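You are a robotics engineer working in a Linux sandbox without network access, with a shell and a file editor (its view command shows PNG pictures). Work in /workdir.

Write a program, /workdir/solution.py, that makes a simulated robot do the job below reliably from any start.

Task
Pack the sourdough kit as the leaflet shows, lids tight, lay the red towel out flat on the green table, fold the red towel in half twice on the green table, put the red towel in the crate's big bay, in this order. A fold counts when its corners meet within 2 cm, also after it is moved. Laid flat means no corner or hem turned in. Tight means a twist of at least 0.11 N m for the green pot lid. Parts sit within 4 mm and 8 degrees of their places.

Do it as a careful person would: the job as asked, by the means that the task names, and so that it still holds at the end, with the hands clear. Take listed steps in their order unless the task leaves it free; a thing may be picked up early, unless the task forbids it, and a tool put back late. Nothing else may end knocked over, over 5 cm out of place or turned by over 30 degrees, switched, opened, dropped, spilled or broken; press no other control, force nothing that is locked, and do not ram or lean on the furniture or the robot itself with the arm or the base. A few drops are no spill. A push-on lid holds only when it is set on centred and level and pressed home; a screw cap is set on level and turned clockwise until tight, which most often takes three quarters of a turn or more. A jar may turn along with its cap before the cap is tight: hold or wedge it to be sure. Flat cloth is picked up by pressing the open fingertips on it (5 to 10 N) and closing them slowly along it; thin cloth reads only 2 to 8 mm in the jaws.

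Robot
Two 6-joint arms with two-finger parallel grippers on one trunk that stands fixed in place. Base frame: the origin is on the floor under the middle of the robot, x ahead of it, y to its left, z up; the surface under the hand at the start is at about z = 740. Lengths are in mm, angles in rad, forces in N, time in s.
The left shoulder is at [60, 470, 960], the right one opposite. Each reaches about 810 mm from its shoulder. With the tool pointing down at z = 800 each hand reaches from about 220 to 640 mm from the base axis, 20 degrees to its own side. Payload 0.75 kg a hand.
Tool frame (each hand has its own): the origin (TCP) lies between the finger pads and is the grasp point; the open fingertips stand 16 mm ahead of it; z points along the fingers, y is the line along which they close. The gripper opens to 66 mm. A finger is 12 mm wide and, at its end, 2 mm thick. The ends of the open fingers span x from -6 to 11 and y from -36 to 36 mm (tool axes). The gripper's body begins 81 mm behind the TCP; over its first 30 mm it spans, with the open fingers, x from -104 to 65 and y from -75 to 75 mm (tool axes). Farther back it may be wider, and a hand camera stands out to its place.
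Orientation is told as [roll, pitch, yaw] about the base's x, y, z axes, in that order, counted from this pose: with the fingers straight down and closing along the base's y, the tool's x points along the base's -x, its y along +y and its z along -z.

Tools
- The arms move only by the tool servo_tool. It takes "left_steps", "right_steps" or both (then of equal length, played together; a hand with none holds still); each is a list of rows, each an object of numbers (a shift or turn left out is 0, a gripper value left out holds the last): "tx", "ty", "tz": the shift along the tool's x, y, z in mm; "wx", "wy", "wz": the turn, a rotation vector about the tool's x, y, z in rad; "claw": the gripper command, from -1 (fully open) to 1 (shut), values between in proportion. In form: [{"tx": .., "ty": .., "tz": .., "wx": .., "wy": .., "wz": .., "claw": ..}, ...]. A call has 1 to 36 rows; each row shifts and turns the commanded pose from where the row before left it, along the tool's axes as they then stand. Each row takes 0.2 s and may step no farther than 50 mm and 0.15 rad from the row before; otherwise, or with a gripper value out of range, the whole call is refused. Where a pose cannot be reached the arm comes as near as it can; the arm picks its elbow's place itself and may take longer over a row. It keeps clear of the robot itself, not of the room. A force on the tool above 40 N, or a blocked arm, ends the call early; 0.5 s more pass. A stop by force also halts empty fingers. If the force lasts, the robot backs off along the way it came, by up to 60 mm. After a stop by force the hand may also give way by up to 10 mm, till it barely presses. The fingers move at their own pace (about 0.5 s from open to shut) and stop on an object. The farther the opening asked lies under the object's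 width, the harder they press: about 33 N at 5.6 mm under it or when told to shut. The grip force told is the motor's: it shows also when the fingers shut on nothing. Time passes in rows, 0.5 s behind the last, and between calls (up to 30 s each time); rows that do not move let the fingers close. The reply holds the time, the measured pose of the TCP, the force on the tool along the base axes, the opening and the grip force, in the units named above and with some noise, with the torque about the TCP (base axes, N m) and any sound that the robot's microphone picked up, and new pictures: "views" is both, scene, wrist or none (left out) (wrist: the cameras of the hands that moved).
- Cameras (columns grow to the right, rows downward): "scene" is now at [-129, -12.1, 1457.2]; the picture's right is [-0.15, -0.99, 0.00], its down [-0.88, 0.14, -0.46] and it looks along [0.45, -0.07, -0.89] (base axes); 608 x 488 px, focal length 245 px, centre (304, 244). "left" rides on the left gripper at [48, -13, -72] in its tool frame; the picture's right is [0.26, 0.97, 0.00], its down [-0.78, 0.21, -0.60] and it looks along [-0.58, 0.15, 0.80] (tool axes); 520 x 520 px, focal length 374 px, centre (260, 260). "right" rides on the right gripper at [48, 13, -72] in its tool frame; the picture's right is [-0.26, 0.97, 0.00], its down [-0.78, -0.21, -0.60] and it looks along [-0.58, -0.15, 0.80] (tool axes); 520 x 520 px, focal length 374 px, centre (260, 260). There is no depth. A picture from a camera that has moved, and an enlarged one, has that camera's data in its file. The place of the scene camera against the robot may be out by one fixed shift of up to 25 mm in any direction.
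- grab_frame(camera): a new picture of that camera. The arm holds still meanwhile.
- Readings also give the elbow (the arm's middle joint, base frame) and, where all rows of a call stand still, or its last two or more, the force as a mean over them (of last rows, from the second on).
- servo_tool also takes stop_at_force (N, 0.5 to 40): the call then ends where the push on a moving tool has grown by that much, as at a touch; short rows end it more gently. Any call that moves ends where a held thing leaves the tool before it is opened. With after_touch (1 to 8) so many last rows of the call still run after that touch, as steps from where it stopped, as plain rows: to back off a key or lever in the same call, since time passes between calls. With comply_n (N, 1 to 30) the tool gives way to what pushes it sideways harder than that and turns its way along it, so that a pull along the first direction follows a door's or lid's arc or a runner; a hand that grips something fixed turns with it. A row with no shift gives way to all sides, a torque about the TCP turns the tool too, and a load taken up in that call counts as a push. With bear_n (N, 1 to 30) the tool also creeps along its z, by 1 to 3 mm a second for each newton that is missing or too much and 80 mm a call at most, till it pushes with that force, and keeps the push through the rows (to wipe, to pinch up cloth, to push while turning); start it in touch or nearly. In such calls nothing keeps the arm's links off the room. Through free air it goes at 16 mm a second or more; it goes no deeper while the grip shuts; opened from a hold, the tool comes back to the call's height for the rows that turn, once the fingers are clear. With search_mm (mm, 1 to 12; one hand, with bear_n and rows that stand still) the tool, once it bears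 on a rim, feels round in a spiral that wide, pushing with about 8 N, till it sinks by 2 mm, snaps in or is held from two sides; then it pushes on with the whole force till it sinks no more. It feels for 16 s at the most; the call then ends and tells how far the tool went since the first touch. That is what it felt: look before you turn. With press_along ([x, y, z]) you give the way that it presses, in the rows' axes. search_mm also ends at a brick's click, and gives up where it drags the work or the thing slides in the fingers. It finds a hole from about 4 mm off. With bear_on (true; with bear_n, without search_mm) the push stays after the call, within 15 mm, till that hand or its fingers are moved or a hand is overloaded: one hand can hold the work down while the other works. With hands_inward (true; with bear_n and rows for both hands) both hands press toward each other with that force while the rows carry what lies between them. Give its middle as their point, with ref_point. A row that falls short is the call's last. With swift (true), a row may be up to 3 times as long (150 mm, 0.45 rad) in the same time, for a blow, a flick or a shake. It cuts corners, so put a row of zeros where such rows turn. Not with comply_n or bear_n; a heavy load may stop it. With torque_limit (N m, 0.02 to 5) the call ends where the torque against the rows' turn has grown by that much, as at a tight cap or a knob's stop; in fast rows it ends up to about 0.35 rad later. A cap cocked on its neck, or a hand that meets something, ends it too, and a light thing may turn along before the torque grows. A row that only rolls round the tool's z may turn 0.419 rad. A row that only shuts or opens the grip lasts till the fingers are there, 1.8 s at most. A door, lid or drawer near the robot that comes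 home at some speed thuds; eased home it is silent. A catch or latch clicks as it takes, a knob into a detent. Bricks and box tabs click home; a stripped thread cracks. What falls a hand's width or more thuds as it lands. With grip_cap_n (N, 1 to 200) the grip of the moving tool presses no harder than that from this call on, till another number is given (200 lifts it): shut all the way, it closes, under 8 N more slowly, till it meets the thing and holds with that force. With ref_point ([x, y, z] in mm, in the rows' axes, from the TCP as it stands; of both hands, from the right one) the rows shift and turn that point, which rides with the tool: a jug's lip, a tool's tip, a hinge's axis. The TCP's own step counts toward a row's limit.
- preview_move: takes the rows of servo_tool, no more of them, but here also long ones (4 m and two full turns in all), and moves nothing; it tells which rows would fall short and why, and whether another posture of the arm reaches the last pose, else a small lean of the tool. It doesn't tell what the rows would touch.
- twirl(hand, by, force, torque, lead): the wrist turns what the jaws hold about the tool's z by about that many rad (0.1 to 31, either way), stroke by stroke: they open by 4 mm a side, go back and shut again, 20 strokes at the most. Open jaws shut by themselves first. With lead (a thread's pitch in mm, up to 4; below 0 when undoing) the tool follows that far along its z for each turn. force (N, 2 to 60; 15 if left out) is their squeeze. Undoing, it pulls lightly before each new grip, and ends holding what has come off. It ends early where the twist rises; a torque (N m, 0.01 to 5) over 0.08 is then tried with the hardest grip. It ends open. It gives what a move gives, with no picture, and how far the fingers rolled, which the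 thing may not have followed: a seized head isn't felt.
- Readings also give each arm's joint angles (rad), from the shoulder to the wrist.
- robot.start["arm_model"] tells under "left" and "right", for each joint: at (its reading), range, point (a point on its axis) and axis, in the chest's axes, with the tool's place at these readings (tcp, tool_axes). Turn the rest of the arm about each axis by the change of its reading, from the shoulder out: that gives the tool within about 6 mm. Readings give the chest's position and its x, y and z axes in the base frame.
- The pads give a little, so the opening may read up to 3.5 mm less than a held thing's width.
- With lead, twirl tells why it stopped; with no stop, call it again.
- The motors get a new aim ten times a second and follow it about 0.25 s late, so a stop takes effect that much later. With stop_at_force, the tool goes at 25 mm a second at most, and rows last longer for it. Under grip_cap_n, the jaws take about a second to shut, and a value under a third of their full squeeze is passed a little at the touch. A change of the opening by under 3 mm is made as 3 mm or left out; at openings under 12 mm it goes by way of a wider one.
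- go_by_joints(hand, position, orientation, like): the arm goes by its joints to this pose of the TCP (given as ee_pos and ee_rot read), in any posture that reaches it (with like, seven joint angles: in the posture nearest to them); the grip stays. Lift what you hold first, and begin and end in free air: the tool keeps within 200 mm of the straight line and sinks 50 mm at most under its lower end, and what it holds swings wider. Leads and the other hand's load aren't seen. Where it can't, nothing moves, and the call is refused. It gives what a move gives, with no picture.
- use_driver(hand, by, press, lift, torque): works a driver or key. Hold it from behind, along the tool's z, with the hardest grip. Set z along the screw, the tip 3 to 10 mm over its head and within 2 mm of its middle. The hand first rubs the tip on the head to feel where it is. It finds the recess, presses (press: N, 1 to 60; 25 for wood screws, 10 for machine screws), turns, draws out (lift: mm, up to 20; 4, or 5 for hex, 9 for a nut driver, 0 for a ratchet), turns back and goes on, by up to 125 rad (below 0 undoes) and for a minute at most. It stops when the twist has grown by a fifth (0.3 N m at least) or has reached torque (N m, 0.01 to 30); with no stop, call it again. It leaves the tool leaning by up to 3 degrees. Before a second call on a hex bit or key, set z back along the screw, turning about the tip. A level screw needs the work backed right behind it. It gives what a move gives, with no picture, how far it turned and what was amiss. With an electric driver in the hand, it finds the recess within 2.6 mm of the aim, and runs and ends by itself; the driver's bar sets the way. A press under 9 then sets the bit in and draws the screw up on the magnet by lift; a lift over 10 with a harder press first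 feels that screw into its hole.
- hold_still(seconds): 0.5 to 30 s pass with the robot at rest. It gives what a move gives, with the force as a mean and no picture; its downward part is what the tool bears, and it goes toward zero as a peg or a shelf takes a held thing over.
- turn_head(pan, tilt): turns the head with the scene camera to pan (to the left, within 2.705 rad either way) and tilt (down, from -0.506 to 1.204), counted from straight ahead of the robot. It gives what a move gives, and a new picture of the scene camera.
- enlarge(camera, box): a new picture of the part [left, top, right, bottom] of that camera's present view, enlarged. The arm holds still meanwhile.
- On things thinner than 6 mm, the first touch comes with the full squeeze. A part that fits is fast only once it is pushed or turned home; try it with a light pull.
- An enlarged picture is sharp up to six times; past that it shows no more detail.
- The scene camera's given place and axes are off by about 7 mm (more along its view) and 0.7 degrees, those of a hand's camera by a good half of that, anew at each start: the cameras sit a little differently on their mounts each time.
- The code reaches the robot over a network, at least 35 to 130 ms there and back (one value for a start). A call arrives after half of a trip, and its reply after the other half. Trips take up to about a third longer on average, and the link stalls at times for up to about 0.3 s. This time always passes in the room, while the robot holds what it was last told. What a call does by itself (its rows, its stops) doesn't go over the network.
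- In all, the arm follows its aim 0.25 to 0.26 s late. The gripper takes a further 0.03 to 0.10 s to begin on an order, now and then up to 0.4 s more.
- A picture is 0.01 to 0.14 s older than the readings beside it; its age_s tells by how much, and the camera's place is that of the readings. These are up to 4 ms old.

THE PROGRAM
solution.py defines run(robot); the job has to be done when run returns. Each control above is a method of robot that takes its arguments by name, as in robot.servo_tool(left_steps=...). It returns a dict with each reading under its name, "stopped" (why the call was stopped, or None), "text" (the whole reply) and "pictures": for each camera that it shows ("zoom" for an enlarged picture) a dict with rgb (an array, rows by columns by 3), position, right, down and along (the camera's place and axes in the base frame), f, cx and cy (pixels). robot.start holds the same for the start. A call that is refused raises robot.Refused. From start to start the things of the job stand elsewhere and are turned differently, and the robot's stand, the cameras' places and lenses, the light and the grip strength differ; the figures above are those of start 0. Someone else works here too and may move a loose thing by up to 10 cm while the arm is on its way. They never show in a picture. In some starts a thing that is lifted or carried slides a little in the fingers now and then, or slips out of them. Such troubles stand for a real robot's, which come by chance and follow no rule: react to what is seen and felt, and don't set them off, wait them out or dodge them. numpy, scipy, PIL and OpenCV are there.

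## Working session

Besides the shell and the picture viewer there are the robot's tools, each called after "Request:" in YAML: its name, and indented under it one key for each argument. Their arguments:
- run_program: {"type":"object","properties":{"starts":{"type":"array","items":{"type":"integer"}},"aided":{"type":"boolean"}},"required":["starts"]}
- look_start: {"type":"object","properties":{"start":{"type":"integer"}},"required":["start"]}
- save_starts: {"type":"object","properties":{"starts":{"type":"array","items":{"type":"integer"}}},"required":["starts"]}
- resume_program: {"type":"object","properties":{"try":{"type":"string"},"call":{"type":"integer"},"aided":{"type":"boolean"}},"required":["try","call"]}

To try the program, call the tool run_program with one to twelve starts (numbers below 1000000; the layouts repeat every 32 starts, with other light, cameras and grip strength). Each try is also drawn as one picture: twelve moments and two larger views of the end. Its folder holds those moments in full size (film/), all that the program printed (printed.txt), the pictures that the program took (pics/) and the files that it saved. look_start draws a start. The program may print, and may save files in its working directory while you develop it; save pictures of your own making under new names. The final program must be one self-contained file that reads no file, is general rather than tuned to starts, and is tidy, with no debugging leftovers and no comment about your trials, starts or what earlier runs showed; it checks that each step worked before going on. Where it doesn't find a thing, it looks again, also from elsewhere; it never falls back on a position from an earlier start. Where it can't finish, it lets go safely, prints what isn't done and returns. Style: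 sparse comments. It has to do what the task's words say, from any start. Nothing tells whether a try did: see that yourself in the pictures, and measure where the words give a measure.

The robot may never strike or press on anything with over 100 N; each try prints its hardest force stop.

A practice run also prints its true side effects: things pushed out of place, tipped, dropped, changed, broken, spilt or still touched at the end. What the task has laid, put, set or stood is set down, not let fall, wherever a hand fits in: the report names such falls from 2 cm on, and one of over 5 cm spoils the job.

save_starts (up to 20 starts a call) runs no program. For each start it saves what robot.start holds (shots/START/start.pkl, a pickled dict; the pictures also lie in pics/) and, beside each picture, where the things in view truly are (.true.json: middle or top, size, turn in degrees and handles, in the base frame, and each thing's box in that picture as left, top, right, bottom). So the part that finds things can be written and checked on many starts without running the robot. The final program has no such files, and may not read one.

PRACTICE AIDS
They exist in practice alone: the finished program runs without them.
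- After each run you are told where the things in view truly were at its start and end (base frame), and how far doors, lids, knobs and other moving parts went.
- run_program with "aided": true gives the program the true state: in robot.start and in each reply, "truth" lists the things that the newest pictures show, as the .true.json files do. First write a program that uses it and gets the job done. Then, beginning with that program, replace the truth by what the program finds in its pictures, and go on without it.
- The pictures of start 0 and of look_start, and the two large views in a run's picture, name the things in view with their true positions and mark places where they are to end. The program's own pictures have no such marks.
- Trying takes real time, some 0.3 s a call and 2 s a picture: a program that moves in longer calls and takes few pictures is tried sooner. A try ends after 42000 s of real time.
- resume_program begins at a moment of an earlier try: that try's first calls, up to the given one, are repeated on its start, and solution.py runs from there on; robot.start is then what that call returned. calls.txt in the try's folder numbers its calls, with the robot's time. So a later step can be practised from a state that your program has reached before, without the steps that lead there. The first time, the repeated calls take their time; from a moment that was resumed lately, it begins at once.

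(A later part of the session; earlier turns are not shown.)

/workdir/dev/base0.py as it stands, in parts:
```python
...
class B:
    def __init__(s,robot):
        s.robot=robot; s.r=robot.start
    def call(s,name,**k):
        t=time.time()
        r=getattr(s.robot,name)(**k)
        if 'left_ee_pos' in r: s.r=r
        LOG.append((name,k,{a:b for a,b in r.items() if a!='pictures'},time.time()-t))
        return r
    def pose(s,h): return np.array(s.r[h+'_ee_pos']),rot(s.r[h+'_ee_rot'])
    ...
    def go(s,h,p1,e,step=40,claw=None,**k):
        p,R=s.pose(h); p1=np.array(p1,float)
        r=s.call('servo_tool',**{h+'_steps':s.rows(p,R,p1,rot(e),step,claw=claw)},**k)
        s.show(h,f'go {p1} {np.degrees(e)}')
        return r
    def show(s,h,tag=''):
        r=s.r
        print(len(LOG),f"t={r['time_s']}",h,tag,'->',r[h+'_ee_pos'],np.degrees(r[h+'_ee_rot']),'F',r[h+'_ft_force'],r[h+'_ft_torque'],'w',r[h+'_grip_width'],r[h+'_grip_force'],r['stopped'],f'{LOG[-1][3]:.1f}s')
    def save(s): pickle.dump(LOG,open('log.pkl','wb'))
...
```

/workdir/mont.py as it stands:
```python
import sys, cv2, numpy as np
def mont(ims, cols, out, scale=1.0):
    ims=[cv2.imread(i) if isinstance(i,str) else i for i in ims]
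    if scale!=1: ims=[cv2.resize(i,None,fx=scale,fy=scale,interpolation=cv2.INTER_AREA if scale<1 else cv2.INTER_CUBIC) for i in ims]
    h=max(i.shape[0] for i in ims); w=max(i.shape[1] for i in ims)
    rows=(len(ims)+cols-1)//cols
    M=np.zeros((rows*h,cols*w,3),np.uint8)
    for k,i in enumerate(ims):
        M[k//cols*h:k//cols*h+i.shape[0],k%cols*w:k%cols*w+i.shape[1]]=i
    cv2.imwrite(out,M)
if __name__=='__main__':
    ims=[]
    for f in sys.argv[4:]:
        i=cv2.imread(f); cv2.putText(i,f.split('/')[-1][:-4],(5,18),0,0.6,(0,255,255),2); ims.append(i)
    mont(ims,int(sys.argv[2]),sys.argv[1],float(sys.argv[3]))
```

```bash
cd /workdir; d=runs/004_start0; ls $d $d/pics | head -80 | tr '\n' ' '; python3 mont.py v/a.png 4 0.8 $(ls $d/pics/*zoom.png | head -12)
```

```text
runs/004_start0: calls.txt film film.png log.pkl pics printed.txt solution.py  runs/004_start0/pics: 000_left.json 000_left.png 000_right.json 000_right.png 000_scene.json 000_scene.png 045_scene.json 045_scene.png 046_zoom.json 046_zoom.png 047_zoom.json 047_zoom.png 048_zoom.json 048_zoom.png 049_zoom.json 049_zoom.png 050_zoom.json 050_zoom.png 051_zoom.json 051_zoom.png 052_zoom.json 052_zoom.png 053_zoom.json 053_zoom.png 054_zoom.json 054_zoom.png 055_zoom.json 055_zoom.png 056_zoom.json 056_zoom.png 057_zoom.json 057_zoom.png 058_zoom.json 058_zoom.png 059_right.json 059_right.png 060_right.json 060_right.png 062_right.json 062_right.png 063_right.json 063_right.png 064_right.json 064_right.png 066_right.json 066_right.png 067_right.json 067_right.png 068_right.json 068_right.png 070_right.json 070_right.png 071_right.json 071_right.png 072_right.json 072_right.png 073_right.json 073_right.png 074_right.json 074_right.png 076_right.json 076_right.png 077_right.json 077_right.png 078_right.json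 078_right.png 079_right.json 079_right.png 080_right.json 080_right.png 
```

View /workdir/v/a.png

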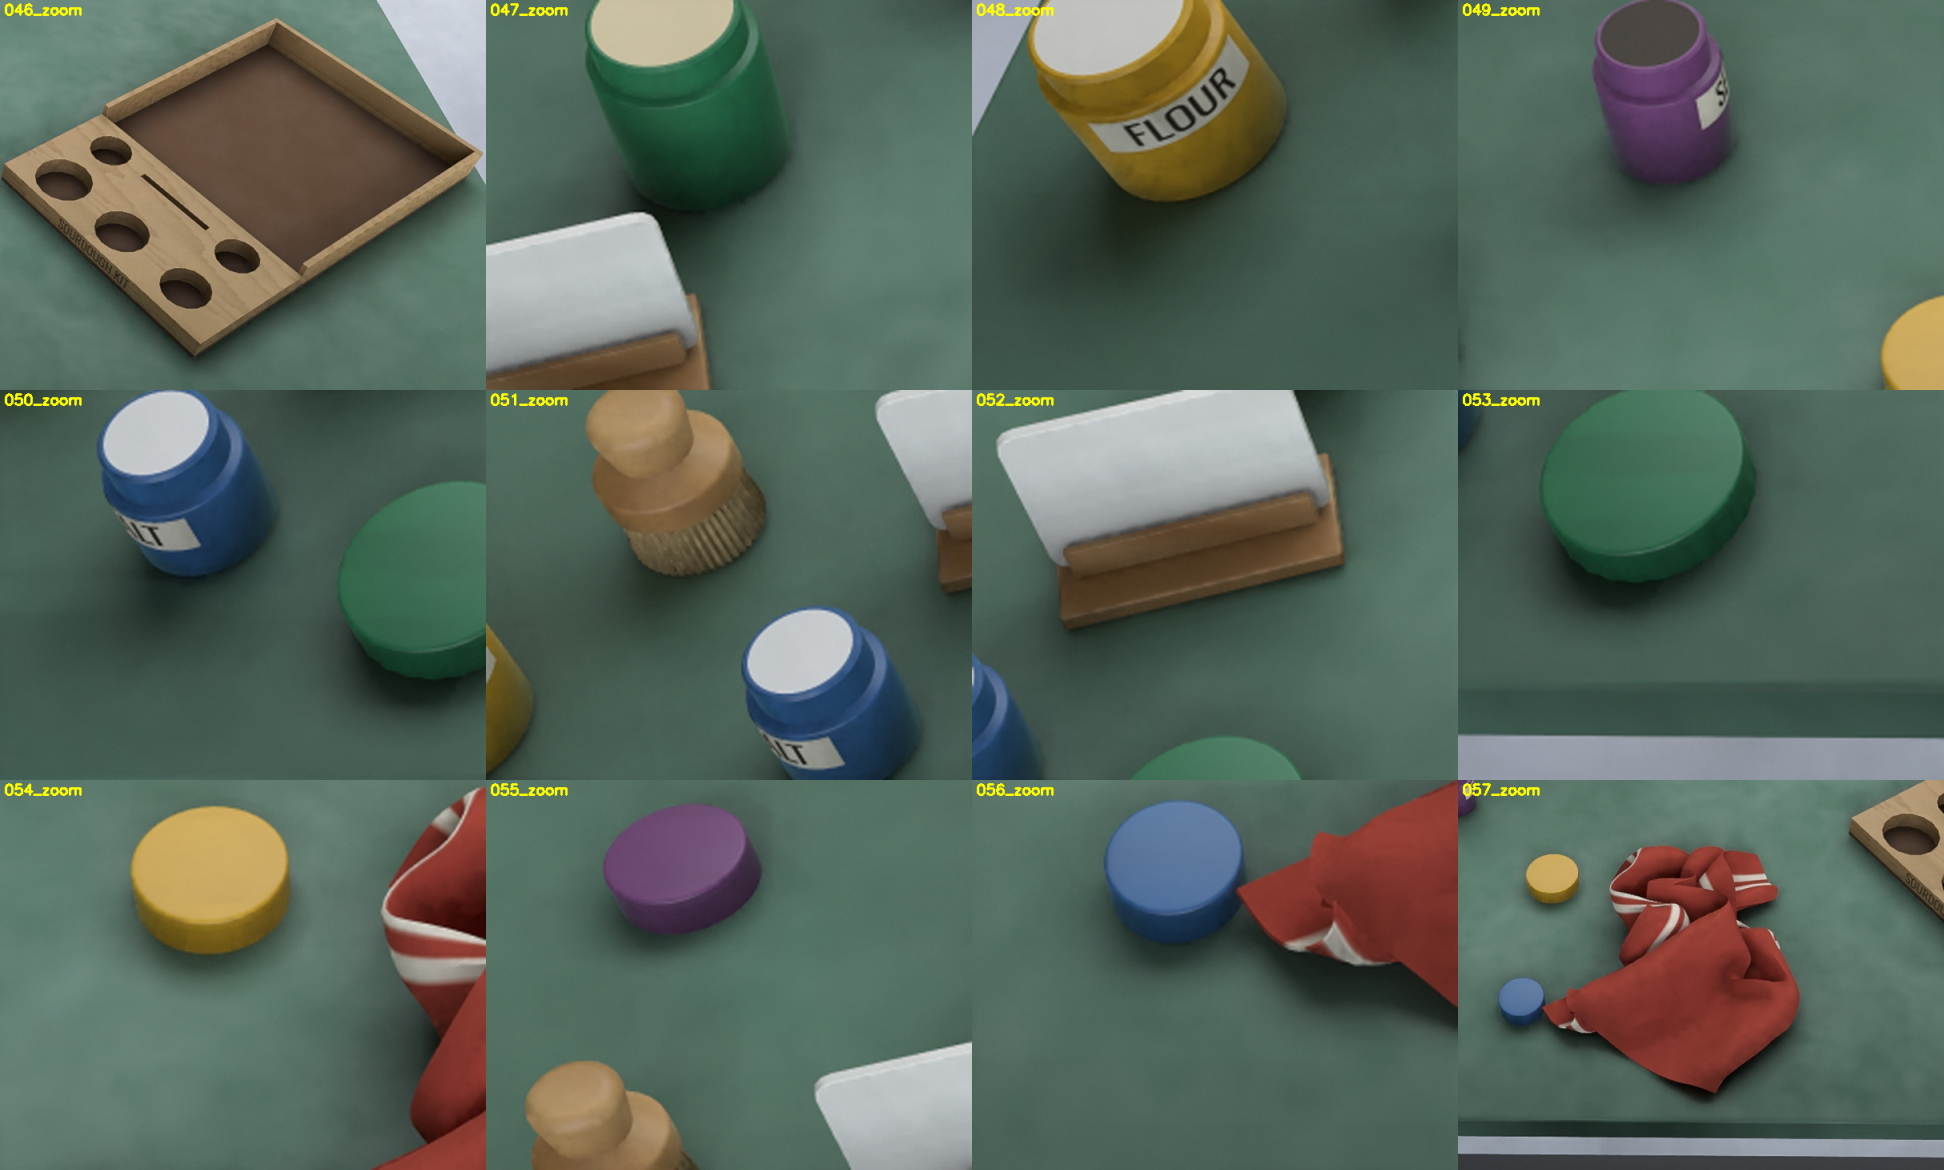

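```bash
cd /workdir; d=runs/004_start0; python3 mont.py v/a.png 4 0.9 $(ls $d/pics/*right.png | sed -n '2,4p;7,8p') $(ls $d/pics/*right.png | tail -3)
```

```text
(no output)
```

View /workdir/v/a.png

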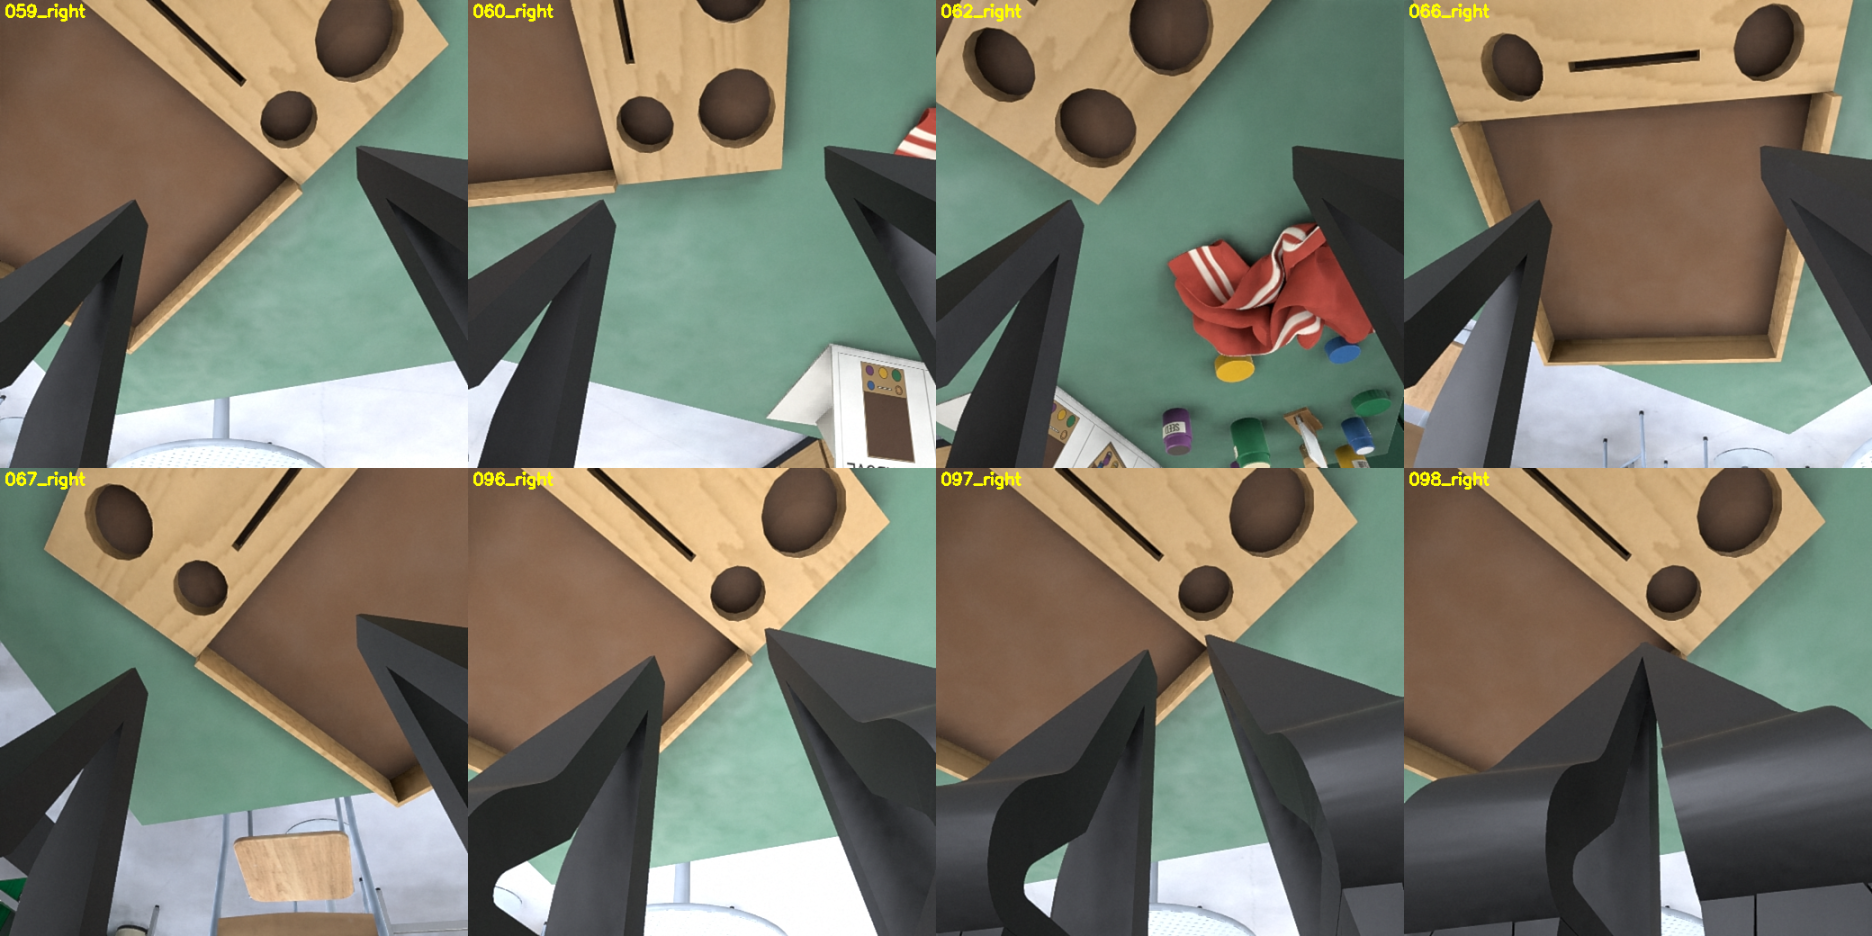

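```bash
cd /workdir; cat > dev/vis0.py <<'E'
import json,cv2,numpy as np,pickle,glob
from scipy.spatial.transform import Rotation as Ro
from scipy.optimize import least_squares
from scipy.ndimage import map_coordinates
np.set_printoptions(precision=2,suppress=True,linewidth=200)
def load(f):
    j=json.load(open(f[:-4]+'.json'))
    R=np.array([j['right'],j['down'],j['along']]).T; U,_,V=np.linalg.svd(R)
    return dict(rgb=cv2.imread(f)[:,:,::-1].copy(),p=np.array(j['position']),R=U@V,f=j['f'],c=np.array([j['cx'],j['cy']])-0.5)
def proj(c,P,x=None):
    p,R=c['p'],c['R']
    if x is not None: p=p+x[:3]; R=Ro.from_rotvec(np.radians(x[3:6])).as_matrix()@R
    d=(P-p)@R
    return d[...,:2]/d[...,2:]*c['f']+c['c']
def back(c,uv,z,x=None):
    p,R=c['p'],c['R']
    if x is not None: p=p+x[:3]; R=Ro.from_rotvec(np.radians(x[3:6])).as_matrix()@R
    uv=np.array(uv,float)
    d=np.concatenate([(uv-c['c'])/c['f'],np.ones(uv.shape[:-1]+(1,))],-1)@R.T
    return p+d*((z-p[2])/d[...,2])[...,None]
def Rz(a): return Ro.from_rotvec([0,0,a]).as_matrix()
E
python3 - <<'E'
import cv2
i=cv2.imread('/workdir/runs/004_start0/pics/046_zoom.png')
cv2.imwrite('/workdir/v/a.png',cv2.resize(i,None,fx=2,fy=2,interpolation=cv2.INTER_CUBIC))
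E
```

```text
(no output)
```

View /workdir/v/a.png

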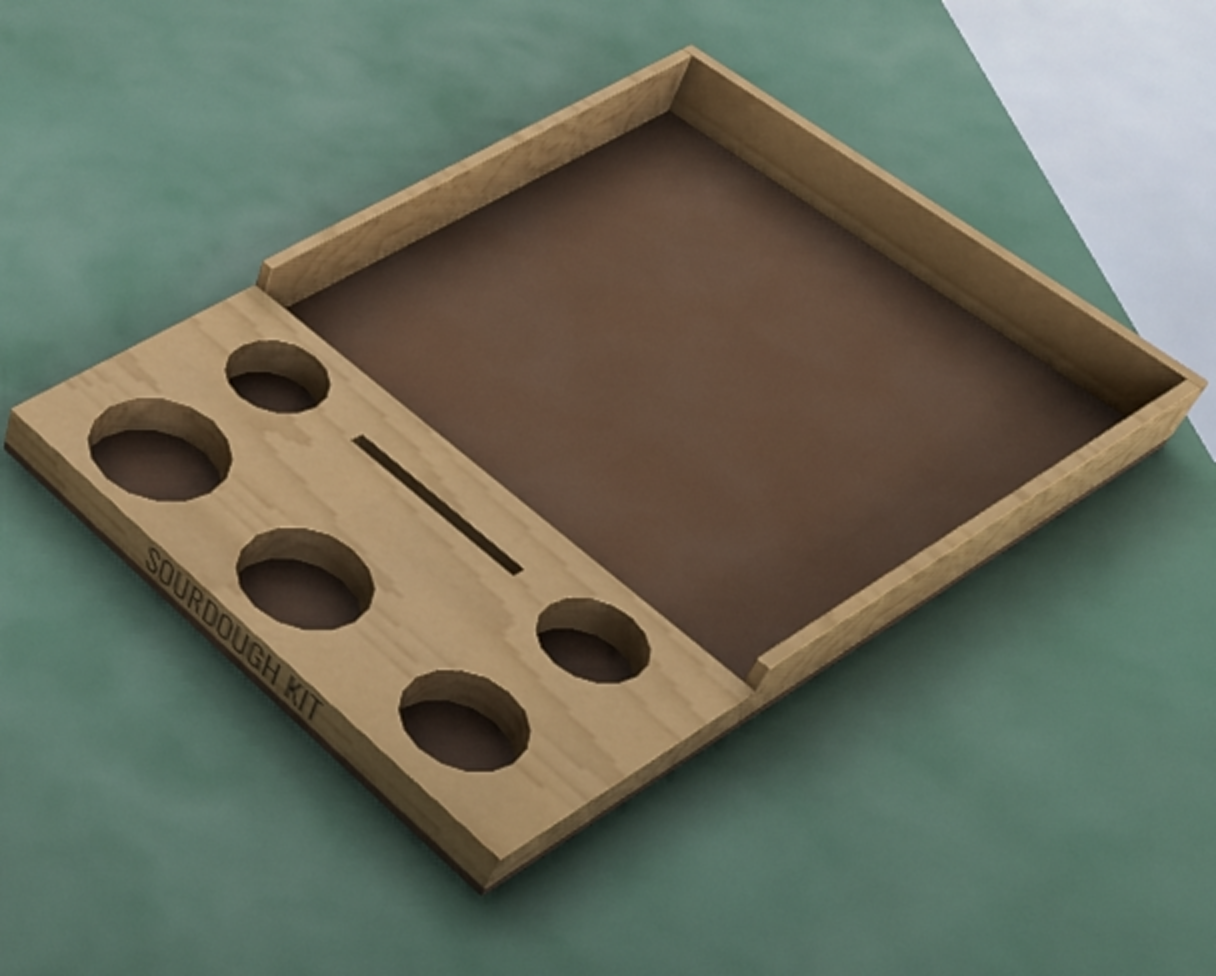

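```bash
cd /workdir; cat > dev/crate0.py <<'E'
from vis0 import *
c=load('../runs/004_start0/pics/046_zoom.png')
C=np.array([567,-420,740.]); R=Rz(np.radians(-146))
pts=lambda h:[((-126,-195,h),(12,409)),((-126,-195,0),(4,447)),((126,-195,h),(499,861)),((126,-195,0),(484,893)),((-126,195,36),(691,45)),((126,195,36),(1207,382)),((-118,187,5),(669,111)),((-126,-63,36),(263,260)),((126,-63,36),(769,666)),((126,-63,h),(755,692)),((-126,-63,h),(255,285)),((118,187,36),(1184,379))]
def res(x):
    P=np.array([p for p,u in pts(x[6])])@R.T+C; U=np.array([u for p,u in pts(0)])/2-.5
    return np.r_[(proj(c,P,x)-U).ravel(),x[:3]/50]
o=least_squares(res,np.r_[np.zeros(6),22]); print(o.x,o.fun)
h=o.x[6]
for n,u in dict(g=[(88,448),(232,452),(160,397),(160,501)],y=[(236,578),(375,582),(305,527),(307,630)],p=[(398,718),(530,724),(462,669),(466,771)],br=[(225,374),(330,378),(277,339),(279,413)],bl=[(536,636),(651,645),(592,597),(595,683)],s=[(351,440),(362,434),(524,570),(513,576)]).items():
    P=(back(c,np.array(u)/2-.5,740+h,o.x)-C)@R; print(n,P.mean(0),np.linalg.norm(P-P.mean(0),axis=1),P[:,:2].ravel())
E
cd dev; python3 crate0.py
```

```text
[-12.72 -12.19 -24.2   -0.4    0.59   0.53  20.87] [-0.67  0.71 -0.52  0.11 -0.55 -0.   -2.04  1.16  0.1  -0.7   1.02 -0.31  0.05  1.91  1.52 -1.28  1.96 -0.44  0.89 -0.18  1.38 -0.01 -2.95 -0.95 -0.25 -0.24 -0.48]
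g [ -78.58 -160.11   20.87] [27.76 27.61 28.54 27.47] [ -94.14 -183.1   -62.24 -137.86  -99.64 -140.85  -58.3  -178.64]
y [   0.03 -159.99   20.87] [25.7  25.32 26.04 24.81] [ -14.3  -181.33   15.11 -139.65  -18.71 -141.91   18.02 -177.07]
p [  77.95 -160.     20.87] [23.07 22.92 23.42 22.58] [  64.6  -178.82   91.87 -141.79   61.44 -143.38   93.88 -175.99]
br [-83.01 -93.51  20.87] [20.81 20.56 21.24 20.91] [ -95.15 -110.41  -70.78  -76.98  -98.45  -78.92  -67.68 -107.72]
bl [ 78.   -93.38  20.87] [20.43 20.32 20.92 20.37] [  65.36 -109.44   90.98  -77.75   63.81  -78.02   91.84 -108.32]
s [ -0.39 -91.75  20.87] [41.49 41.49 41.57 41.39] [-41.78 -94.62 -41.77 -88.69  41.08 -89.01  40.89 -94.67]
```

```bash
cd /workdir/dev; cat > crate1.py <<'E'
from vis0 import *
import sys
G0=np.array([21,-78,-160,27.5,0,-160,25,78,-160,22.5,-82.5,-93.5,20.5,78,-93.5,20,0,-92,41.5,3,-63,-195,126.])
def model(g):
    h=g[0]; P=[];N=[]
    for k in range(5):
        x,y,r=g[1+3*k:4+3*k]; a=np.arange(64)*2*np.pi/64
        n=np.c_[np.cos(a),np.sin(a),0*a]; P.append([x,y,h]+r*n); N.append(-n)
    def line(a,b,n,m):
        t=np.linspace(0.06,0.94,m)[:,None]; P.append(np.array(a)*(1-t)+np.array(b)*t); N.append(np.tile(n,(m,1)))
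    x,y,l,w=g[16:20]; yb,yf,W=g[20:23]
    for s in(-1,1):
        line([x-l,y+s*w,h],[x+l,y+s*w,h],[0,-s,0],20); line([x+s*l,y-w/2,h],[x+s*l,y+w/2,h],[-s,0,0],3)
        line([s*W,yf,h],[s*W,yb,h],[s,0,0],30); line([s*W,yb,36],[s*W,195,36],[s,0,0],30)
    line([-W,yf,h],[W,yf,h],[0,-1,0],50); line([-W+10,yb,h],[W-10,yb,h],[0,1,0],50); line([-W,195,36],[W,195,36],[0,1,0],30)
    return np.vstack(P),np.vstack(N).astype(float)
def find(c,P,N,x,L):
    T=np.cross(N,[0,0,1]); u=proj(c,P,x); t=proj(c,P+T,x)-u; t/=np.linalg.norm(t,axis=1)[:,None]
    n=np.c_[-t[:,1],t[:,0]]; n*=np.sign(((proj(c,P+N,x)-u)*n).sum(1))[:,None]
    s=np.arange(-L-1,L+1.01,0.5); q=u[:,None]+s[None,:,None]*n[:,None]
    I=cv2.GaussianBlur(c['rgb'][:,:,0].astype(np.float32),(0,0),0.7)
    v=map_coordinates(I,[q[...,1],q[...,0]],order=1,cval=np.nan)
    g=v[:,:-2]-v[:,2:]; ok=np.isfinite(g).all(1); g=np.nan_to_num(g)
    k=np.clip((g*v[:,:-2]**2).argmax(1),1,g.shape[1]-2); i=np.arange(len(k))
    a,b,d=g[i,k-1],g[i,k],g[i,k+1]; off=s[k+1]+0.5*np.clip((a-d)/(2*(a-2*b+d)-1e-6),-.5,.5)
    ok&=(b>6)&(v[i,np.maximum(k-3,0)]>130)
    return ok,u+off[:,None]*n,n
def coarse(c,tcp,C,R):
    rgb=c['rgb'].astype(float); w=((rgb[...,0]>150)&(rgb[...,0]-rgb[...,2]>50)&(rgb[...,1]>110)).astype(np.float32); w=cv2.GaussianBlur(w,(0,0),2)
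    X,Y=np.meshgrid(np.arange(-150,150,6.),np.arange(-220,-40,6.)); X=X.ravel();Y=Y.ravel()
    ins=(abs(X)<126)&(Y>-195)&(Y<-63)
    for k in range(5): x,y,r=G0[1+3*k:4+3*k]; ins&=np.hypot(X-x,Y-y)>r
    P=np.c_[X,Y,X*0+21]@R.T+C; best=(-1e9,)
    for a in np.arange(-8,8.1,1):
      for b in np.arange(-8,8.1,1):
        for d in np.arange(-8,8.1,2):
            e=np.array([a,b,d]); x=np.r_[Ro.from_rotvec(np.radians(e)).apply(c['p']-tcp)+tcp-c['p'],e]
            u=proj(c,P,x); s=(map_coordinates(w,[u[:,1],u[:,0]],order=0)*(ins*2-1)).sum()
            if s>best[0]: best=(s,x)
    return best[1]
if __name__=='__main__':
    d='../runs/004_start0'; C=np.array([567,-420,740.]); R=Rz(np.radians(-146))
    LOG=[l for l in pickle.load(open(d+'/log.pkl','rb')) if l[1].get('views')=='wrist']
    F=sorted(glob.glob(d+'/pics/*right.png'))[1:]
    cams=[load(f) for f in F][:-3]; X=[];OBS=[]
    P,N=model(G0); P=P@R.T+C; N=N@R.T
    for c,l in zip(cams,LOG):
        x=coarse(c,np.array(l[2]['right_ee_pos']),C,R)
        for L in (14,10,6,4,3,2):
            ok,q,n=find(c,P,N,x,L)
            x=least_squares(lambda x:((proj(c,P[ok],x)-q[ok])*n[ok]).sum(1),x,loss='cauchy',f_scale=L/5).x
        X.append(x);OBS.append((ok,q,n))
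    def res(z):
        g=np.r_[z[:22],126]; P,N=model(g); P=P@R.T+C; k1,fs,cx,cy=z[22:26]*FREE; out=[]
        for i,(c,(ok,q,n)) in enumerate(zip(cams,OBS)):
            u=(proj(c,P[ok],z[26+6*i:32+6*i])-c['c'])/c['f']; u=u*(1+fs/100+k1/100*(u**2).sum(1))[:,None]*c['f']+c['c']+[cx,cy]
            out.append(((u-q[ok])*n[ok]).sum(1))
        return np.concatenate(out)
    for FREE in (1,0):
        o=least_squares(res,np.r_[G0[:22],0,0,0,0,np.ravel(X)],loss='cauchy',f_scale=0.4,max_nfev=15)
        print(o.x[:26],np.median(abs(o.fun)))
    out=[]
    for i,(c,l) in enumerate(zip(cams,LOG)):
        x=o.x[26+6*i:32+6*i]; tcp=np.array(l[2]['right_ee_pos'])
        dt=Ro.from_rotvec(np.radians(x[3:])).apply(tcp-c['p'])+c['p']+x[:3]-tcp
        print(i,OBS[i][0].sum(),tcp,np.degrees(l[2]['right_ee_rot']).round(),'dtcp',dt,'drot',x[3:],l[2]['right_joint angles'])
        out.append((l[2],dt,x[3:]))
    pickle.dump(out,open('err0.pkl','wb'))
E
time python3 crate1.py
```

```text
[  22.96  -78.7  -161.73   27.09   -0.93 -162.02   24.7    78.08 -162.32   22.38  -82.52  -95.84   20.34   77.83  -95.96   19.96   -0.44  -93.99   41.41    3.06  -65.83 -195.53    0.15    0.14
   -0.17    0.4 ] 0.15531210025461362
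[  23.38  -78.19 -161.06   27.27   -0.09 -161.19   24.85   78.04 -161.17   22.37  -82.17  -95.     20.38   77.98  -95.05   19.88   -0.1   -93.01   41.29    3.04  -65.08 -195.13   40.18 -109.43
  -69.1    71.13] 0.141071934958774
0 252 [ 556.  -319.3  933.5] [-1. -0.  0.] dtcp [-5.02 -7.53  0.96] drot [ 1.16  3.11 -1.2 ] [0.3, 0.609, 0.0, 1.089, -0.012, 1.442, 0.3]
1 255 [ 541.3 -268.6  932.5] [-1. -0. 45.] dtcp [ 0.09 -9.35  0.77] drot [ 1.12  3.21 -1.5 ] [0.4, 0.618, 0.0, 1.079, -0.007, 1.436, -0.387]
2 247 [ 492.6 -252.6  918.7] [ 1.  1. 91.] dtcp [ 4.34 -8.42  1.97] drot [ 1.07  3.51 -1.58] [0.468, 0.506, 0.0, 1.318, -0.005, 1.335, -1.127]
3 264 [ 532.3 -265.7  939.9] [ 0. -1. 47.] dtcp [-0.37 -8.43  1.09] drot [ 1.19  3.03 -0.82] [0.407, 0.583, 0.0, 1.115, 0.003, 1.433, -0.421]
4 265 [ 554.6 -311.6  929.6] [-0.  0. -0.] dtcp [-3.48 -4.74  1.66] drot [ 1.07  3.09 -0.53] [0.311, 0.618, 0.0, 1.087, -0.002, 1.438, 0.311]
5 305 [ 537.5 -354.4  922.1] [ -0.   0. -46.] dtcp [-4.7  -0.77  1.01] drot [ 1.39  3.06 -0.78] [0.237, 0.524, 0.0, 1.278, 0.003, 1.351, 1.031]
6 263 [ 492.4 -371.2  931.8] [  0.   0. -91.] dtcp [-2.46  2.3   1.08] drot [ 1.49  3.2  -1.01] [0.222, 0.344, 0.0, 1.536, 0.007, 1.26, 1.813]
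7 282 [ 533.8 -362.8  936.5] [  0.  -0. -47.] dtcp [-5.26 -1.45  0.78] drot [ 1.47  2.87 -1.99] [0.222, 0.48, 0.0, 1.3, 0.003, 1.354, 1.045]
8 263 [ 555.  -312.4  929.5] [-0.  0. -0.] dtcp [-3.81 -6.21  1.73] drot [ 1.01  3.14 -1.61] [0.311, 0.62, 0.0, 1.087, -0.005, 1.438, 0.314]
9 189 [ 590.9 -306.2  928.9] [-0.  0.  1.] dtcp [-5.48 -4.69 -0.39] drot [ 0.88  3.55 -0.74] [0.3, 0.799, 0.0, 0.764, -0.005, 1.583, 0.283]
10 238 [ 562.1 -314.2  922.9] [0. 1. 0.] dtcp [-0.57 -4.94  2.3 ] drot [ 1.27  2.94 -0.97] [0.3, 0.654, 0.0, 1.047, 0.002, 1.449, 0.298]
11 385 [ 512.4 -314.   929.6] [ 0.  0. -0.] dtcp [-3.13 -5.72  1.35] drot [ 1.17  3.01 -1.22] [0.33, 0.466, 0.0, 1.347, 0.003, 1.332, 0.333]
12 288 [ 549.8 -308.5  938.6] [ 0. -1.  0.] dtcp [-4.65 -5.33  1.26] drot [ 1.05  3.21 -1.11] [0.318, 0.585, 0.0, 1.115, 0.002, 1.429, 0.314]
13 284 [ 555.4 -273.9  931.1] [-0.  0.  0.] dtcp [ -3.12 -12.85   1.16] drot [ 1.04  2.96 -1.38] [0.379, 0.677, 0.0, 0.977, -0.005, 1.489, 0.372]
14 261 [ 557.9 -313.4  919.8] [-0.  1. -1.] dtcp [-4.23 -0.97  0.81] drot [ 1.03  3.2  -0.82] [0.305, 0.641, 0.0, 1.082, 0.0, 1.429, 0.316]
15 238 [ 552.6 -350.3  928.3] [ 0.  0. -0.] dtcp [-3.25 -3.29  0.72] drot [ 1.45  2.93 -1.11] [0.236, 0.571, 0.0, 1.175, 0.007, 1.4, 0.236]
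16 259 [ 551.2 -312.1  939.1] [ 0. -1.  1.] dtcp [ -2.17 -12.34   0.91] drot [ 1.12  3.14 -1.65] [0.312, 0.586, 0.0, 1.112, -0.003, 1.429, 0.298]
17 266 [ 554.1 -311.3  971.3] [-0. -0.  0.] dtcp [-3.04 -5.09 -0.7 ] drot [ 1.08  3.13 -0.82] [0.311, 0.6, 0.0, 0.979, -0.002, 1.56, 0.304]
18 256 [ 557.  -310.5  935.4] [ 0. -1. -0.] dtcp [-3.75 -5.54  2.34] drot [ 1.1   3.08 -1.04] [0.311, 0.618, 0.0, 1.07, 0.002, 1.447, 0.312]
19 255 [ 554.3 -312.8  889.5] [ 0. -0. -0.] dtcp [-3.8  -5.88  2.92] drot [ 1.18  3.13 -1.34] [0.309, 0.642, 0.0, 1.183, 0.0, 1.312, 0.312]
20 295 [ 551.2 -312.9  914.7] [-0.  2. -0.] dtcp [-3.46 -5.83  0.29] drot [ 1.14  3.02 -1.21] [0.309, 0.639, 0.0, 1.101, 0.003, 1.433, 0.309]
21 262 [ 558.4 -314.   930.7] [11. -0. -0.] dtcp [-3.09 -5.32  0.58] drot [ 0.87  3.1  -0.54] [0.234, 0.588, 0.0, 1.148, 0.188, 1.363, 0.201]
22 271 [ 551.6 -312.4  938.1] [ 1. -1.  0.] dtcp [-3.45 -5.23 -1.35] drot [ 1.82  3.22 -1.2 ] [0.305, 0.586, 0.0, 1.115, 0.014, 1.426, 0.302]
23 235 [ 554.2 -313.2  931.3] [-11.  -0.   0.] dtcp [-4.26 -6.46  0.38] drot [ 1.51  3.04 -1.52] [0.379, 0.667, 0.0, 1.011, -0.187, 1.532, 0.387]
24 260 [ 557.  -311.4  920.1] [-1.  1. -1.] dtcp [-4.04 -5.92  0.99] drot [ 0.65  3.04 -1.03] [0.314, 0.653, 0.0, 1.059, -0.01, 1.456, 0.323]
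25 376 [ 551.6 -311.4  940.6] [ 1. 10.  0.] dtcp [-3.55 -6.21  2.93] drot [ 1.29  2.98 -0.56] [0.29, 0.761, 0.0, 0.806, 0.059, 1.744, 0.29]
26 267 [ 556.6 -314.6  920.5] [ 0.  1. -0.] dtcp [-3.16 -5.96  1.93] drot [ 1.11  3.48 -1.13] [0.298, 0.646, 0.0, 1.072, 0.01, 1.449, 0.298]
27 191 [ 554.9 -312.   930.5] [ -0. -12.   0.] dtcp [-3.06 -6.43 -1.86] drot [ 1.08  3.67 -1.67] [0.335, 0.476, 0.0, 1.34, -0.077, 1.134, 0.36]
28 263 [ 550.2 -310.1  938.8] [ 0. -1.  0.] dtcp [-3.18 -4.99  0.19] drot [ 1.    2.84 -1.19] [0.318, 0.579, 0.0, 1.124, -0.007, 1.415, 0.314]
29 261 [ 550.7 -309.4  938. ] [ 0. -1.  0.] dtcp [-3.57 -5.66  0.68] drot [ 1.13  3.11 -1.12] [0.318, 0.588, 0.0, 1.114, -0.005, 1.426, 0.314]
real	0m20.675s
user	0m25.901s
sys	0m0.320s
```

```bash
cd /workdir/dev; cat > kin0.py <<'E'
from vis0 import *
R0=np.diag([-1.,1,-1])
def rot(rpy): return Ro.from_euler('xyz',rpy).as_matrix()@R0
J=[0,1,3,4,5,6]
def ex(w): return Ro.from_rotvec(w).as_matrix()
def lg(R): return Ro.from_matrix(R).as_rotvec()
class Kin:
    def __init__(s,m):
        s.at=np.array(m['at'])[J]; s.pt=np.array(m['point'])[J]+[0,0,960]; s.ax=np.array(m['axis'])[J]; s.ax/=np.linalg.norm(s.ax,axis=1)[:,None]
        s.tcp=np.array(m['tcp'])+[0,0,960]; U,_,V=np.linalg.svd(np.array(m['tool_axes']).T); s.R=U@V
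    def fk(s,q):
        R=np.eye(3);t=np.zeros(3);A=[];P=[]
        for a,p,d in zip(s.ax,s.pt,q-s.at):
            A.append(R@a);P.append(R@p+t); Q=ex(a*d); t=t+R@(p-Q@p); R=R@Q
        p=R@s.tcp+t; A=np.array(A)
        return p,R@s.R,np.vstack([np.cross(A,p-np.array(P)).T,A.T])
    def ik(s,p,R,q):
        q=q.copy()
        for _ in range(20):
            p1,R1,Jm=s.fk(q); q+=np.clip(np.linalg.solve(Jm,np.r_[p-p1,lg(R@R1.T)]),-.3,.3)
        return q
if __name__=='__main__':
    st=pickle.load(open('../shots/0/start.pkl','rb')); LOG=pickle.load(open('../runs/004_start0/log.pkl','rb'))
    h='right'; K=Kin(st['arm_model'][h]); p=np.array(st[h+'_ee_pos']);R=rot(st[h+'_ee_rot'])
    print(K.fk(np.zeros(6))[:2]); 
    for n,k,r,dt in LOG:
        if h+'_steps' not in k: continue
        for row in k[h+'_steps']:
            p=p+R@[row.get(a,0) for a in('tx','ty','tz')]; R=R@ex([row.get(a,0) for a in('wx','wy','wz')])
        q=np.array(r[h+'_joint angles'])[J]; qm=K.ik(np.array(r[h+'_ee_pos']),rot(r[h+'_ee_rot']),q); qc=K.ik(p,R,q)
        tau=K.fk(q)[2].T@np.r_[np.array(r[h+'_ft_force'])/1000,r[h+'_ft_torque']]
        print((qm*1000).round(),'e',((qc-qm)*1000).round(1),'tau',tau,np.array(r[h+'_ee_pos'])-p)
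E
python3 kin0.py
```

```text
(array([ 119.41, -470.  , 1759.74]), array([[ 1., -0., -0.],
       [ 0.,  1., -0.],
       [ 0.,  0.,  1.]]))
[-323. -216. 2009.   14. 1351. -324.] e [  0.9  -5.9   5.3 -14.6  -1.    1.1] tau [-0.14 -0.36 -1.24 -0.04 -0.5   0.07] [ 2.2  2.  -0.1]
[-324. -216. 2009.   16. 1351. -327.] e [  2.2  -6.4   5.5 -16.5  -1.3   3.8] tau [ 0.3  -0.63 -1.49  0.24 -0.46  0.04] [ 2.2  2.  -0.2]
[-324. -216. 2009.   16. 1351. -327.] e [  2.2  -6.4   5.5 -16.5  -1.3   3.8] tau [-0.07 -0.52 -1.4   0.01 -0.48  0.09] [ 2.2  2.  -0.2]
[-324. -215. 2013.   17. 1351. -328.] e [  0.7 -10.6   4.4 -16.8  -1.5   4.5] tau [ 0.1  -0.29 -1.6   0.14 -0.73  0.05] [ 2.2  2.5 -1.7]
[-323. -217. 2021.   15. 1348. -327.] e [ -1.4 -11.6  -0.5 -14.9   1.9   2. ] tau [ 0.25 -0.16 -1.89  0.2  -1.03  0.06] [ 1.7  2.9 -3.4]
[-326. -220. 2023.   15. 1349. -330.] e [  0.4 -11.5   0.7 -15.2   1.5   3.8] tau [-0.12 -0.1  -2.03 -0.03 -1.22  0.07] [ 1.8  2.4 -3. ]
[-326. -221. 2023.   15. 1349. -330.] e [  3.5 -11.9   1.9 -15.2   0.8   6.9] tau [ 0.09 -0.06 -1.9   0.03 -1.2  -0.01] [ 1.7  1.5 -2.8]
[-326. -221. 2023.   15. 1349. -330.] e [  6.9 -13.    2.9 -15.2   0.9  10.3] tau [ 0.26  0.12 -1.94  0.15 -1.36 -0.  ] [ 1.7  0.5 -2.8]
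[-326. -225. 2029.   15. 1348. -330.] e [ 10.5  -9.8  -2.7 -14.9   2.2  13.9] tau [-0.04 -0.19 -2.01 -0.13 -1.1  -0.07] [ 0.1 -0.1 -3.5]
[-324. -225. 2029.   16. 1349. -323.] e [ 11.7 -10.6  -1.2 -15.9   1.4  10.3] tau [-0.29 -0.1  -1.82 -0.33 -1.08 -0.09] [ 0.3 -0.3 -3.3]
[-324. -225. 2029.   16. 1349. -323.] e [ 15.1 -11.6  -0.3 -15.9   1.4  13.7] tau [-0.26  0.17 -1.45 -0.28 -1.   -0.06] [ 0.3 -1.3 -3.3]
[-324. -225. 2029.   16. 1349. -323.] e [ 11.7 -10.6  -1.2 -15.9   1.4  10.3] tau [-0.06  0.07 -1.72 -0.14 -1.17 -0.09] [ 0.3 -0.3 -3.3]
[-324. -225. 2030.   16. 1347. -324.] e [  8.9  -9.1  -3.  -16.6   3.5   7.6] tau [-0.11 -0.14 -1.66 -0.07 -1.    0.03] [ 0.5  0.6 -3.4]
[-324. -225. 2030.   16. 1347. -324.] e [  5.5  -8.1  -3.9 -16.6   3.5   4.2] tau [ 0.06 -0.06 -1.08  0.06 -0.73  0.06] [ 0.5  1.6 -3.4]
[-324. -225. 2029.   16. 1348. -327.] e [  2.2  -7.8  -4.2 -16.2   2.5   3.9] tau [ 0.1  -0.1  -0.79  0.03 -0.49  0.05] [ 0.5  2.5 -3.4]
[-325. -225. 2029.   16. 1348. -329.] e [ -0.4  -6.7  -5.3 -16.2   2.4   3.3] tau [ 0.18  0.04 -0.21  0.09 -0.1   0.01] [ 0.4  3.3 -3.4]
[-327. -221. 2041.   16. 1343. -332.] e [  1.9 -10.3 -17.  -15.8   7.2   5.5] tau [ 0.17  0.95  0.91  0.05 -0.12 -0.  ] [-1.8  3.3 -7.8]
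[-327. -223. 2039.   16. 1348. -333.] e [  1.5  -8.3 -15.5 -16.4   2.5   7.2] tau [ 0.29  0.9   1.    0.21 -0.01  0.07] [-2.3  3.7 -6.8]
[-330. -225. 2042.   18. 1347. -339.] e [  5.   -6.  -18.1 -18.5   3.   13.1] tau [ 0.31  0.96  0.91  0.16 -0.15  0.01] [-3.1  3.4 -6.9]
[ 300.  610. 1089.  -13. 1442.  301.] e [  5.7   9.7 -19.3 -14.6   3.7  11.2] tau [ 0.05  1.17  3.02  0.01  2.08 -0.06] [-3.41 -1.14 -0.75]
[ 399.  619. 1078.   -8. 1437. -388.] e [ 5.1 -0.4  9.4 -7.7 -5.  -3. ] tau [ 0.28 -1.07 -0.68  0.05 -0.04  0.04] [ 1.56 -0.59  2.54]
[  467.   505.  1320.    -5.  1335. -1127.] e [  3.9 -21.5   6.1  -3.5   2.5  -9.6] tau [ 0.39 -0.35 -2.53  0.26 -1.8   0.07] [ 1.76 -0.46 -8.65]
[ 406.  583. 1115.    5. 1433. -420.] e [-3.2  2.8 -2.3 -7.3 -2.6  8.5] tau [ 0.17  0.87  2.52  0.    1.73 -0.06] [-2.13  2.43  0.73]
[ 310.  619. 1086.   -1. 1439.  312.] e [-4.8 -3.1  5.3 -5.7 -7.5  4.7] tau [ 0.05  1.07  3.08  0.01  2.15 -0.08] [-1.39  3.34 -0.04]
[ 236.  522. 1279.    3. 1350. 1033.] e [ -4.7 -22.3  10.1  -7.9  -3.1   7.7] tau [-0.03  0.17 -1.89 -0.04 -1.66 -0.06] [ 0.39  4.04 -7.98]
[ 222.  343. 1535.    5. 1260. 1815.] e [ -4.4 -18.2   8.9 -12.5  -3.   15.1] tau [ 0.12 -0.27 -2.52  0.08 -1.64 -0.05] [ 0.55  4.53 -5.49]
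[ 222.  479. 1302.    3. 1354. 1046.] e [  9.3   5.7  -7.7 -14.1  -3.    2. ] tau [-0.25  0.7   2.44 -0.01  1.6   0.1 ] [-2.03 -2.3   0.51]
[ 310.  619. 1087.   -5. 1438.  313.] e [ 7.8  2.6 -2.9 -9.5 -5.  -4.1] tau [0.12 0.67 2.52 0.01 1.85 0.03] [-0.87 -2.6   0.47]
[ 301.  797.  769.   -4. 1579.  283.] e [ -5.5  10.3 -22.2  -4.7   4.1  -1.9] tau [-0.31  1.13  2.75 -0.05  2.36  0.07] [-4.26  2.9  -0.94]
[ 300.  655. 1046.    3. 1450.  299.] e [  3.4 -33.7  33.4  -7.5 -16.1   8.2] tau [-0.19 -0.51 -2.61 -0.17 -2.1  -0.07] [ 3.56  0.79 -7.72]
[ 331.  466. 1347.    4. 1333.  334.] e [  8.3 -23.9  14.2 -11.6  -9.5   9.8] tau [ 0.06 -0.36 -2.88  0.03 -2.06 -0.03] [ 1.77 -1.18 -7.26]
[ 318.  586. 1114.    1. 1428.  314.] e [ -1.7   3.1  -3.8 -11.7  -4.8   1.7] tau [0.01 1.41 2.85 0.04 1.75 0.07] [-2.71  2.49  0.43]
[ 379.  677.  980.   -4. 1488.  371.] e [ -0.1   0.7   4.9  -7.3 -12.2   9.5] tau [ 0.3   1.19  3.25 -0.01  2.46 -0.08] [-1.76  0.9   1.82]
[ 305.  642. 1079.   -1. 1431.  316.] e [  4.  -27.5  19.6  -5.9  -9.    1.7] tau [-0.41 -0.57 -3.01 -0.11 -2.4   0.05] [ 2.16 -0.28 -8.53]
[ 236.  570. 1176.    7. 1399.  236.] e [  1.5 -25.4   9.  -11.5  -3.4  -1.7] tau [-0.13 -0.01 -2.71 -0.06 -2.24  0.03] [  0.52   1.65 -10.18]
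[ 313.  587. 1110.   -4. 1431.  298.] e [-1.3  2.  -6.3 -8.8 -1.2  8.7] tau [ 0.41  1.2   2.85  0.14  1.89 -0.01] [-2.36  1.76 -0.87]
[ 312.  601.  979.   -2. 1561.  304.] e [-3.6  2.7 -3.4 -6.  -3.7 12.3] tau [-0.02  0.78  2.94 -0.08  2.37 -0.07] [-2.32  2.51  0.41]
[ 310.  617. 1071.    1. 1444.  312.] e [ -5.3   1.5  16.9  -7.1 -12.9   8.6] tau [-0.25 -1.42 -0.95 -0.19 -0.09 -0.09] [0.15 4.43 5.8 ]
[ 308.  641. 1184.    0. 1311.  313.] e [-4.8  8.4  3.3 -7.3  0.1  4. ] tau [-0.18 -1.54 -1.18 -0.02 -0.23 -0.01] [0.3  4.19 5.28]
[ 308.  640. 1102.    4. 1435.  310.] e [ -3.5 -16.   -6.  -10.5   0.2   2.1] tau [-0.14  1.38  1.27 -0.05  0.38  0.09] [ -3.17   3.1  -10.01]
[ 233.  588. 1149.  189. 1362.  200.] e [ -2.4 -29.6  20.3   2.  -12.9  -4.4] tau [-0.35 -0.59 -3.28  0.11 -2.5   0.04] [ 1.28  1.29 -9.38]
[ 305.  587. 1115.   14. 1425.  302.] e [  2.6  -2.1  -0.4 -14.4  -4.5   5.6] tau [-0.24  1.3   2.74 -0.09  1.71 -0.07] [-1.44  1.11 -1.2 ]
[ 379.  666. 1012. -187. 1532.  388.] e [  3.1   8.6 -13.3 -12.3   7.6   9.3] tau [-0.64  0.98  2.71  0.    1.99 -0.05] [-1.63  0.23  0.07]
[ 313.  655. 1057.  -11. 1457.  323.] e [ -0.7 -33.2  25.2  -1.7 -17.9  -3.1] tau [ 0.06 -0.29 -2.77  0.01 -2.32  0.06] [ 1.05  1.07 -9.82]
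[ 289.  761.  807.   59. 1743.  290.] e [-3.   1.9 -1.1 -3.7 -3.  -2.7] tau [ 0.26  1.72  3.32 -0.05  2.43  0.08] [-1.41  1.96  0.85]
[ 299.  645. 1072.   11. 1447.  299.] e [  6.7 -28.1  20.  -14.3 -15.9   7.1] tau [-0.57 -0.85 -3.1  -0.17 -2.33 -0.  ] [ 0.86 -0.38 -8.66]
[ 335.  477. 1339.  -75. 1137.  358.] e [  6.4 -26.6  19.7 -14.6 -14.8  11.1] tau [ 0.6  -0.47 -3.01  0.12 -2.15 -0.04] [ 1.71 -0.22 -8.07]
[ 318.  578. 1127.   -7. 1414.  315.] e [ -3.5   7.4 -10.2  -3.7   2.9  -0.2] tau [0.19 0.71 2.62 0.01 1.94 0.04] [-2.41  1.91  0.74]
[ 318.  588. 1113.   -5. 1426.  313.] e [-3.6 -2.   3.4 -6.3 -8.9  2.2] tau [0.21 1.4  3.31 0.06 2.15 0.05] [-1.91  2.61 -0.06]
[ 318.  588. 1113.   -5. 1425.  313.] e [-3.7 -2.2  3.6 -6.  -8.   2. ] tau [0.74 0.73 1.9  0.35 1.35 0.07] [-1.71  2.71 -0.06]
[ 318.  588. 1112.   -5. 1426.  313.] e [-3.7 -2.6  4.3 -6.  -8.3  2. ] tau [0.22 0.82 2.07 0.14 1.48 0.07] [-1.61  2.71 -0.06]
[ 318.  589. 1111.   -5. 1426.  311.] e [-3.5 -3.3  5.6 -6.  -8.9  4.2] tau [-0.26  0.    1.41 -0.03  1.33  0.08] [-1.41  2.71 -0.06]
```

```bash
cd /workdir; python3 - <<'E'
s=open('dev/base0.py').read()
s=s.replace("s.robot=robot; s.r=robot.start","s.robot=robot; s.r=robot.start; s.cmd={h:s.pose(h) for h in('left','right')}")
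s=s.replace("p,R=s.pose(h); p1=np.array(p1,float)","p,R=s.cmd[h]; p1=np.array(p1,float); s.cmd[h]=(p1,rot(e))")
open('dev/base0.py','w').write(s)
E
cat dev/base0.py > solution.py; cat >> solution.py <<'E'
def run(robot):
    b=B(robot)
    T={t['name']:t for t in robot.start['truth']}
    c=np.array(T['sourdough kit crate']['centre']); a=np.radians(T['sourdough kit crate']['yaw'])
    c=c-130*np.array([-np.sin(a),np.cos(a),0]); c[2]=0
    p=c+[-15,0,900]
    b.go('right',p,[0,0,0],views='wrist')
    for i in range(2):
        b.call('servo_tool',right_steps=[{}]*5,views='wrist'); b.show('right','still')
    for ax in range(3):
        for d in [1.5]*8+[-1.5]*10+[1.5]*2:
            p=p+np.eye(3)[ax]*d
            b.go('right',p,[0,0,0],views='wrist')
    rng=np.random.default_rng(1)
    for yaw in (0,.7,1.4,2.1,2.6,1.8,1,0,-.7,-1.4,-2.1,-2.5,-1.8,-1,0):
        z=rng.uniform(850,980); k=(z-850)*0.3
        b.go('right',c+[-k*np.cos(yaw),-k*np.sin(yaw),z],[*rng.uniform(-.15,.15,2),yaw])
        b.call('servo_tool',right_steps=[{}],views='wrist'); b.show('right','still')
    b.save()
E
```

```text
(no output)
```

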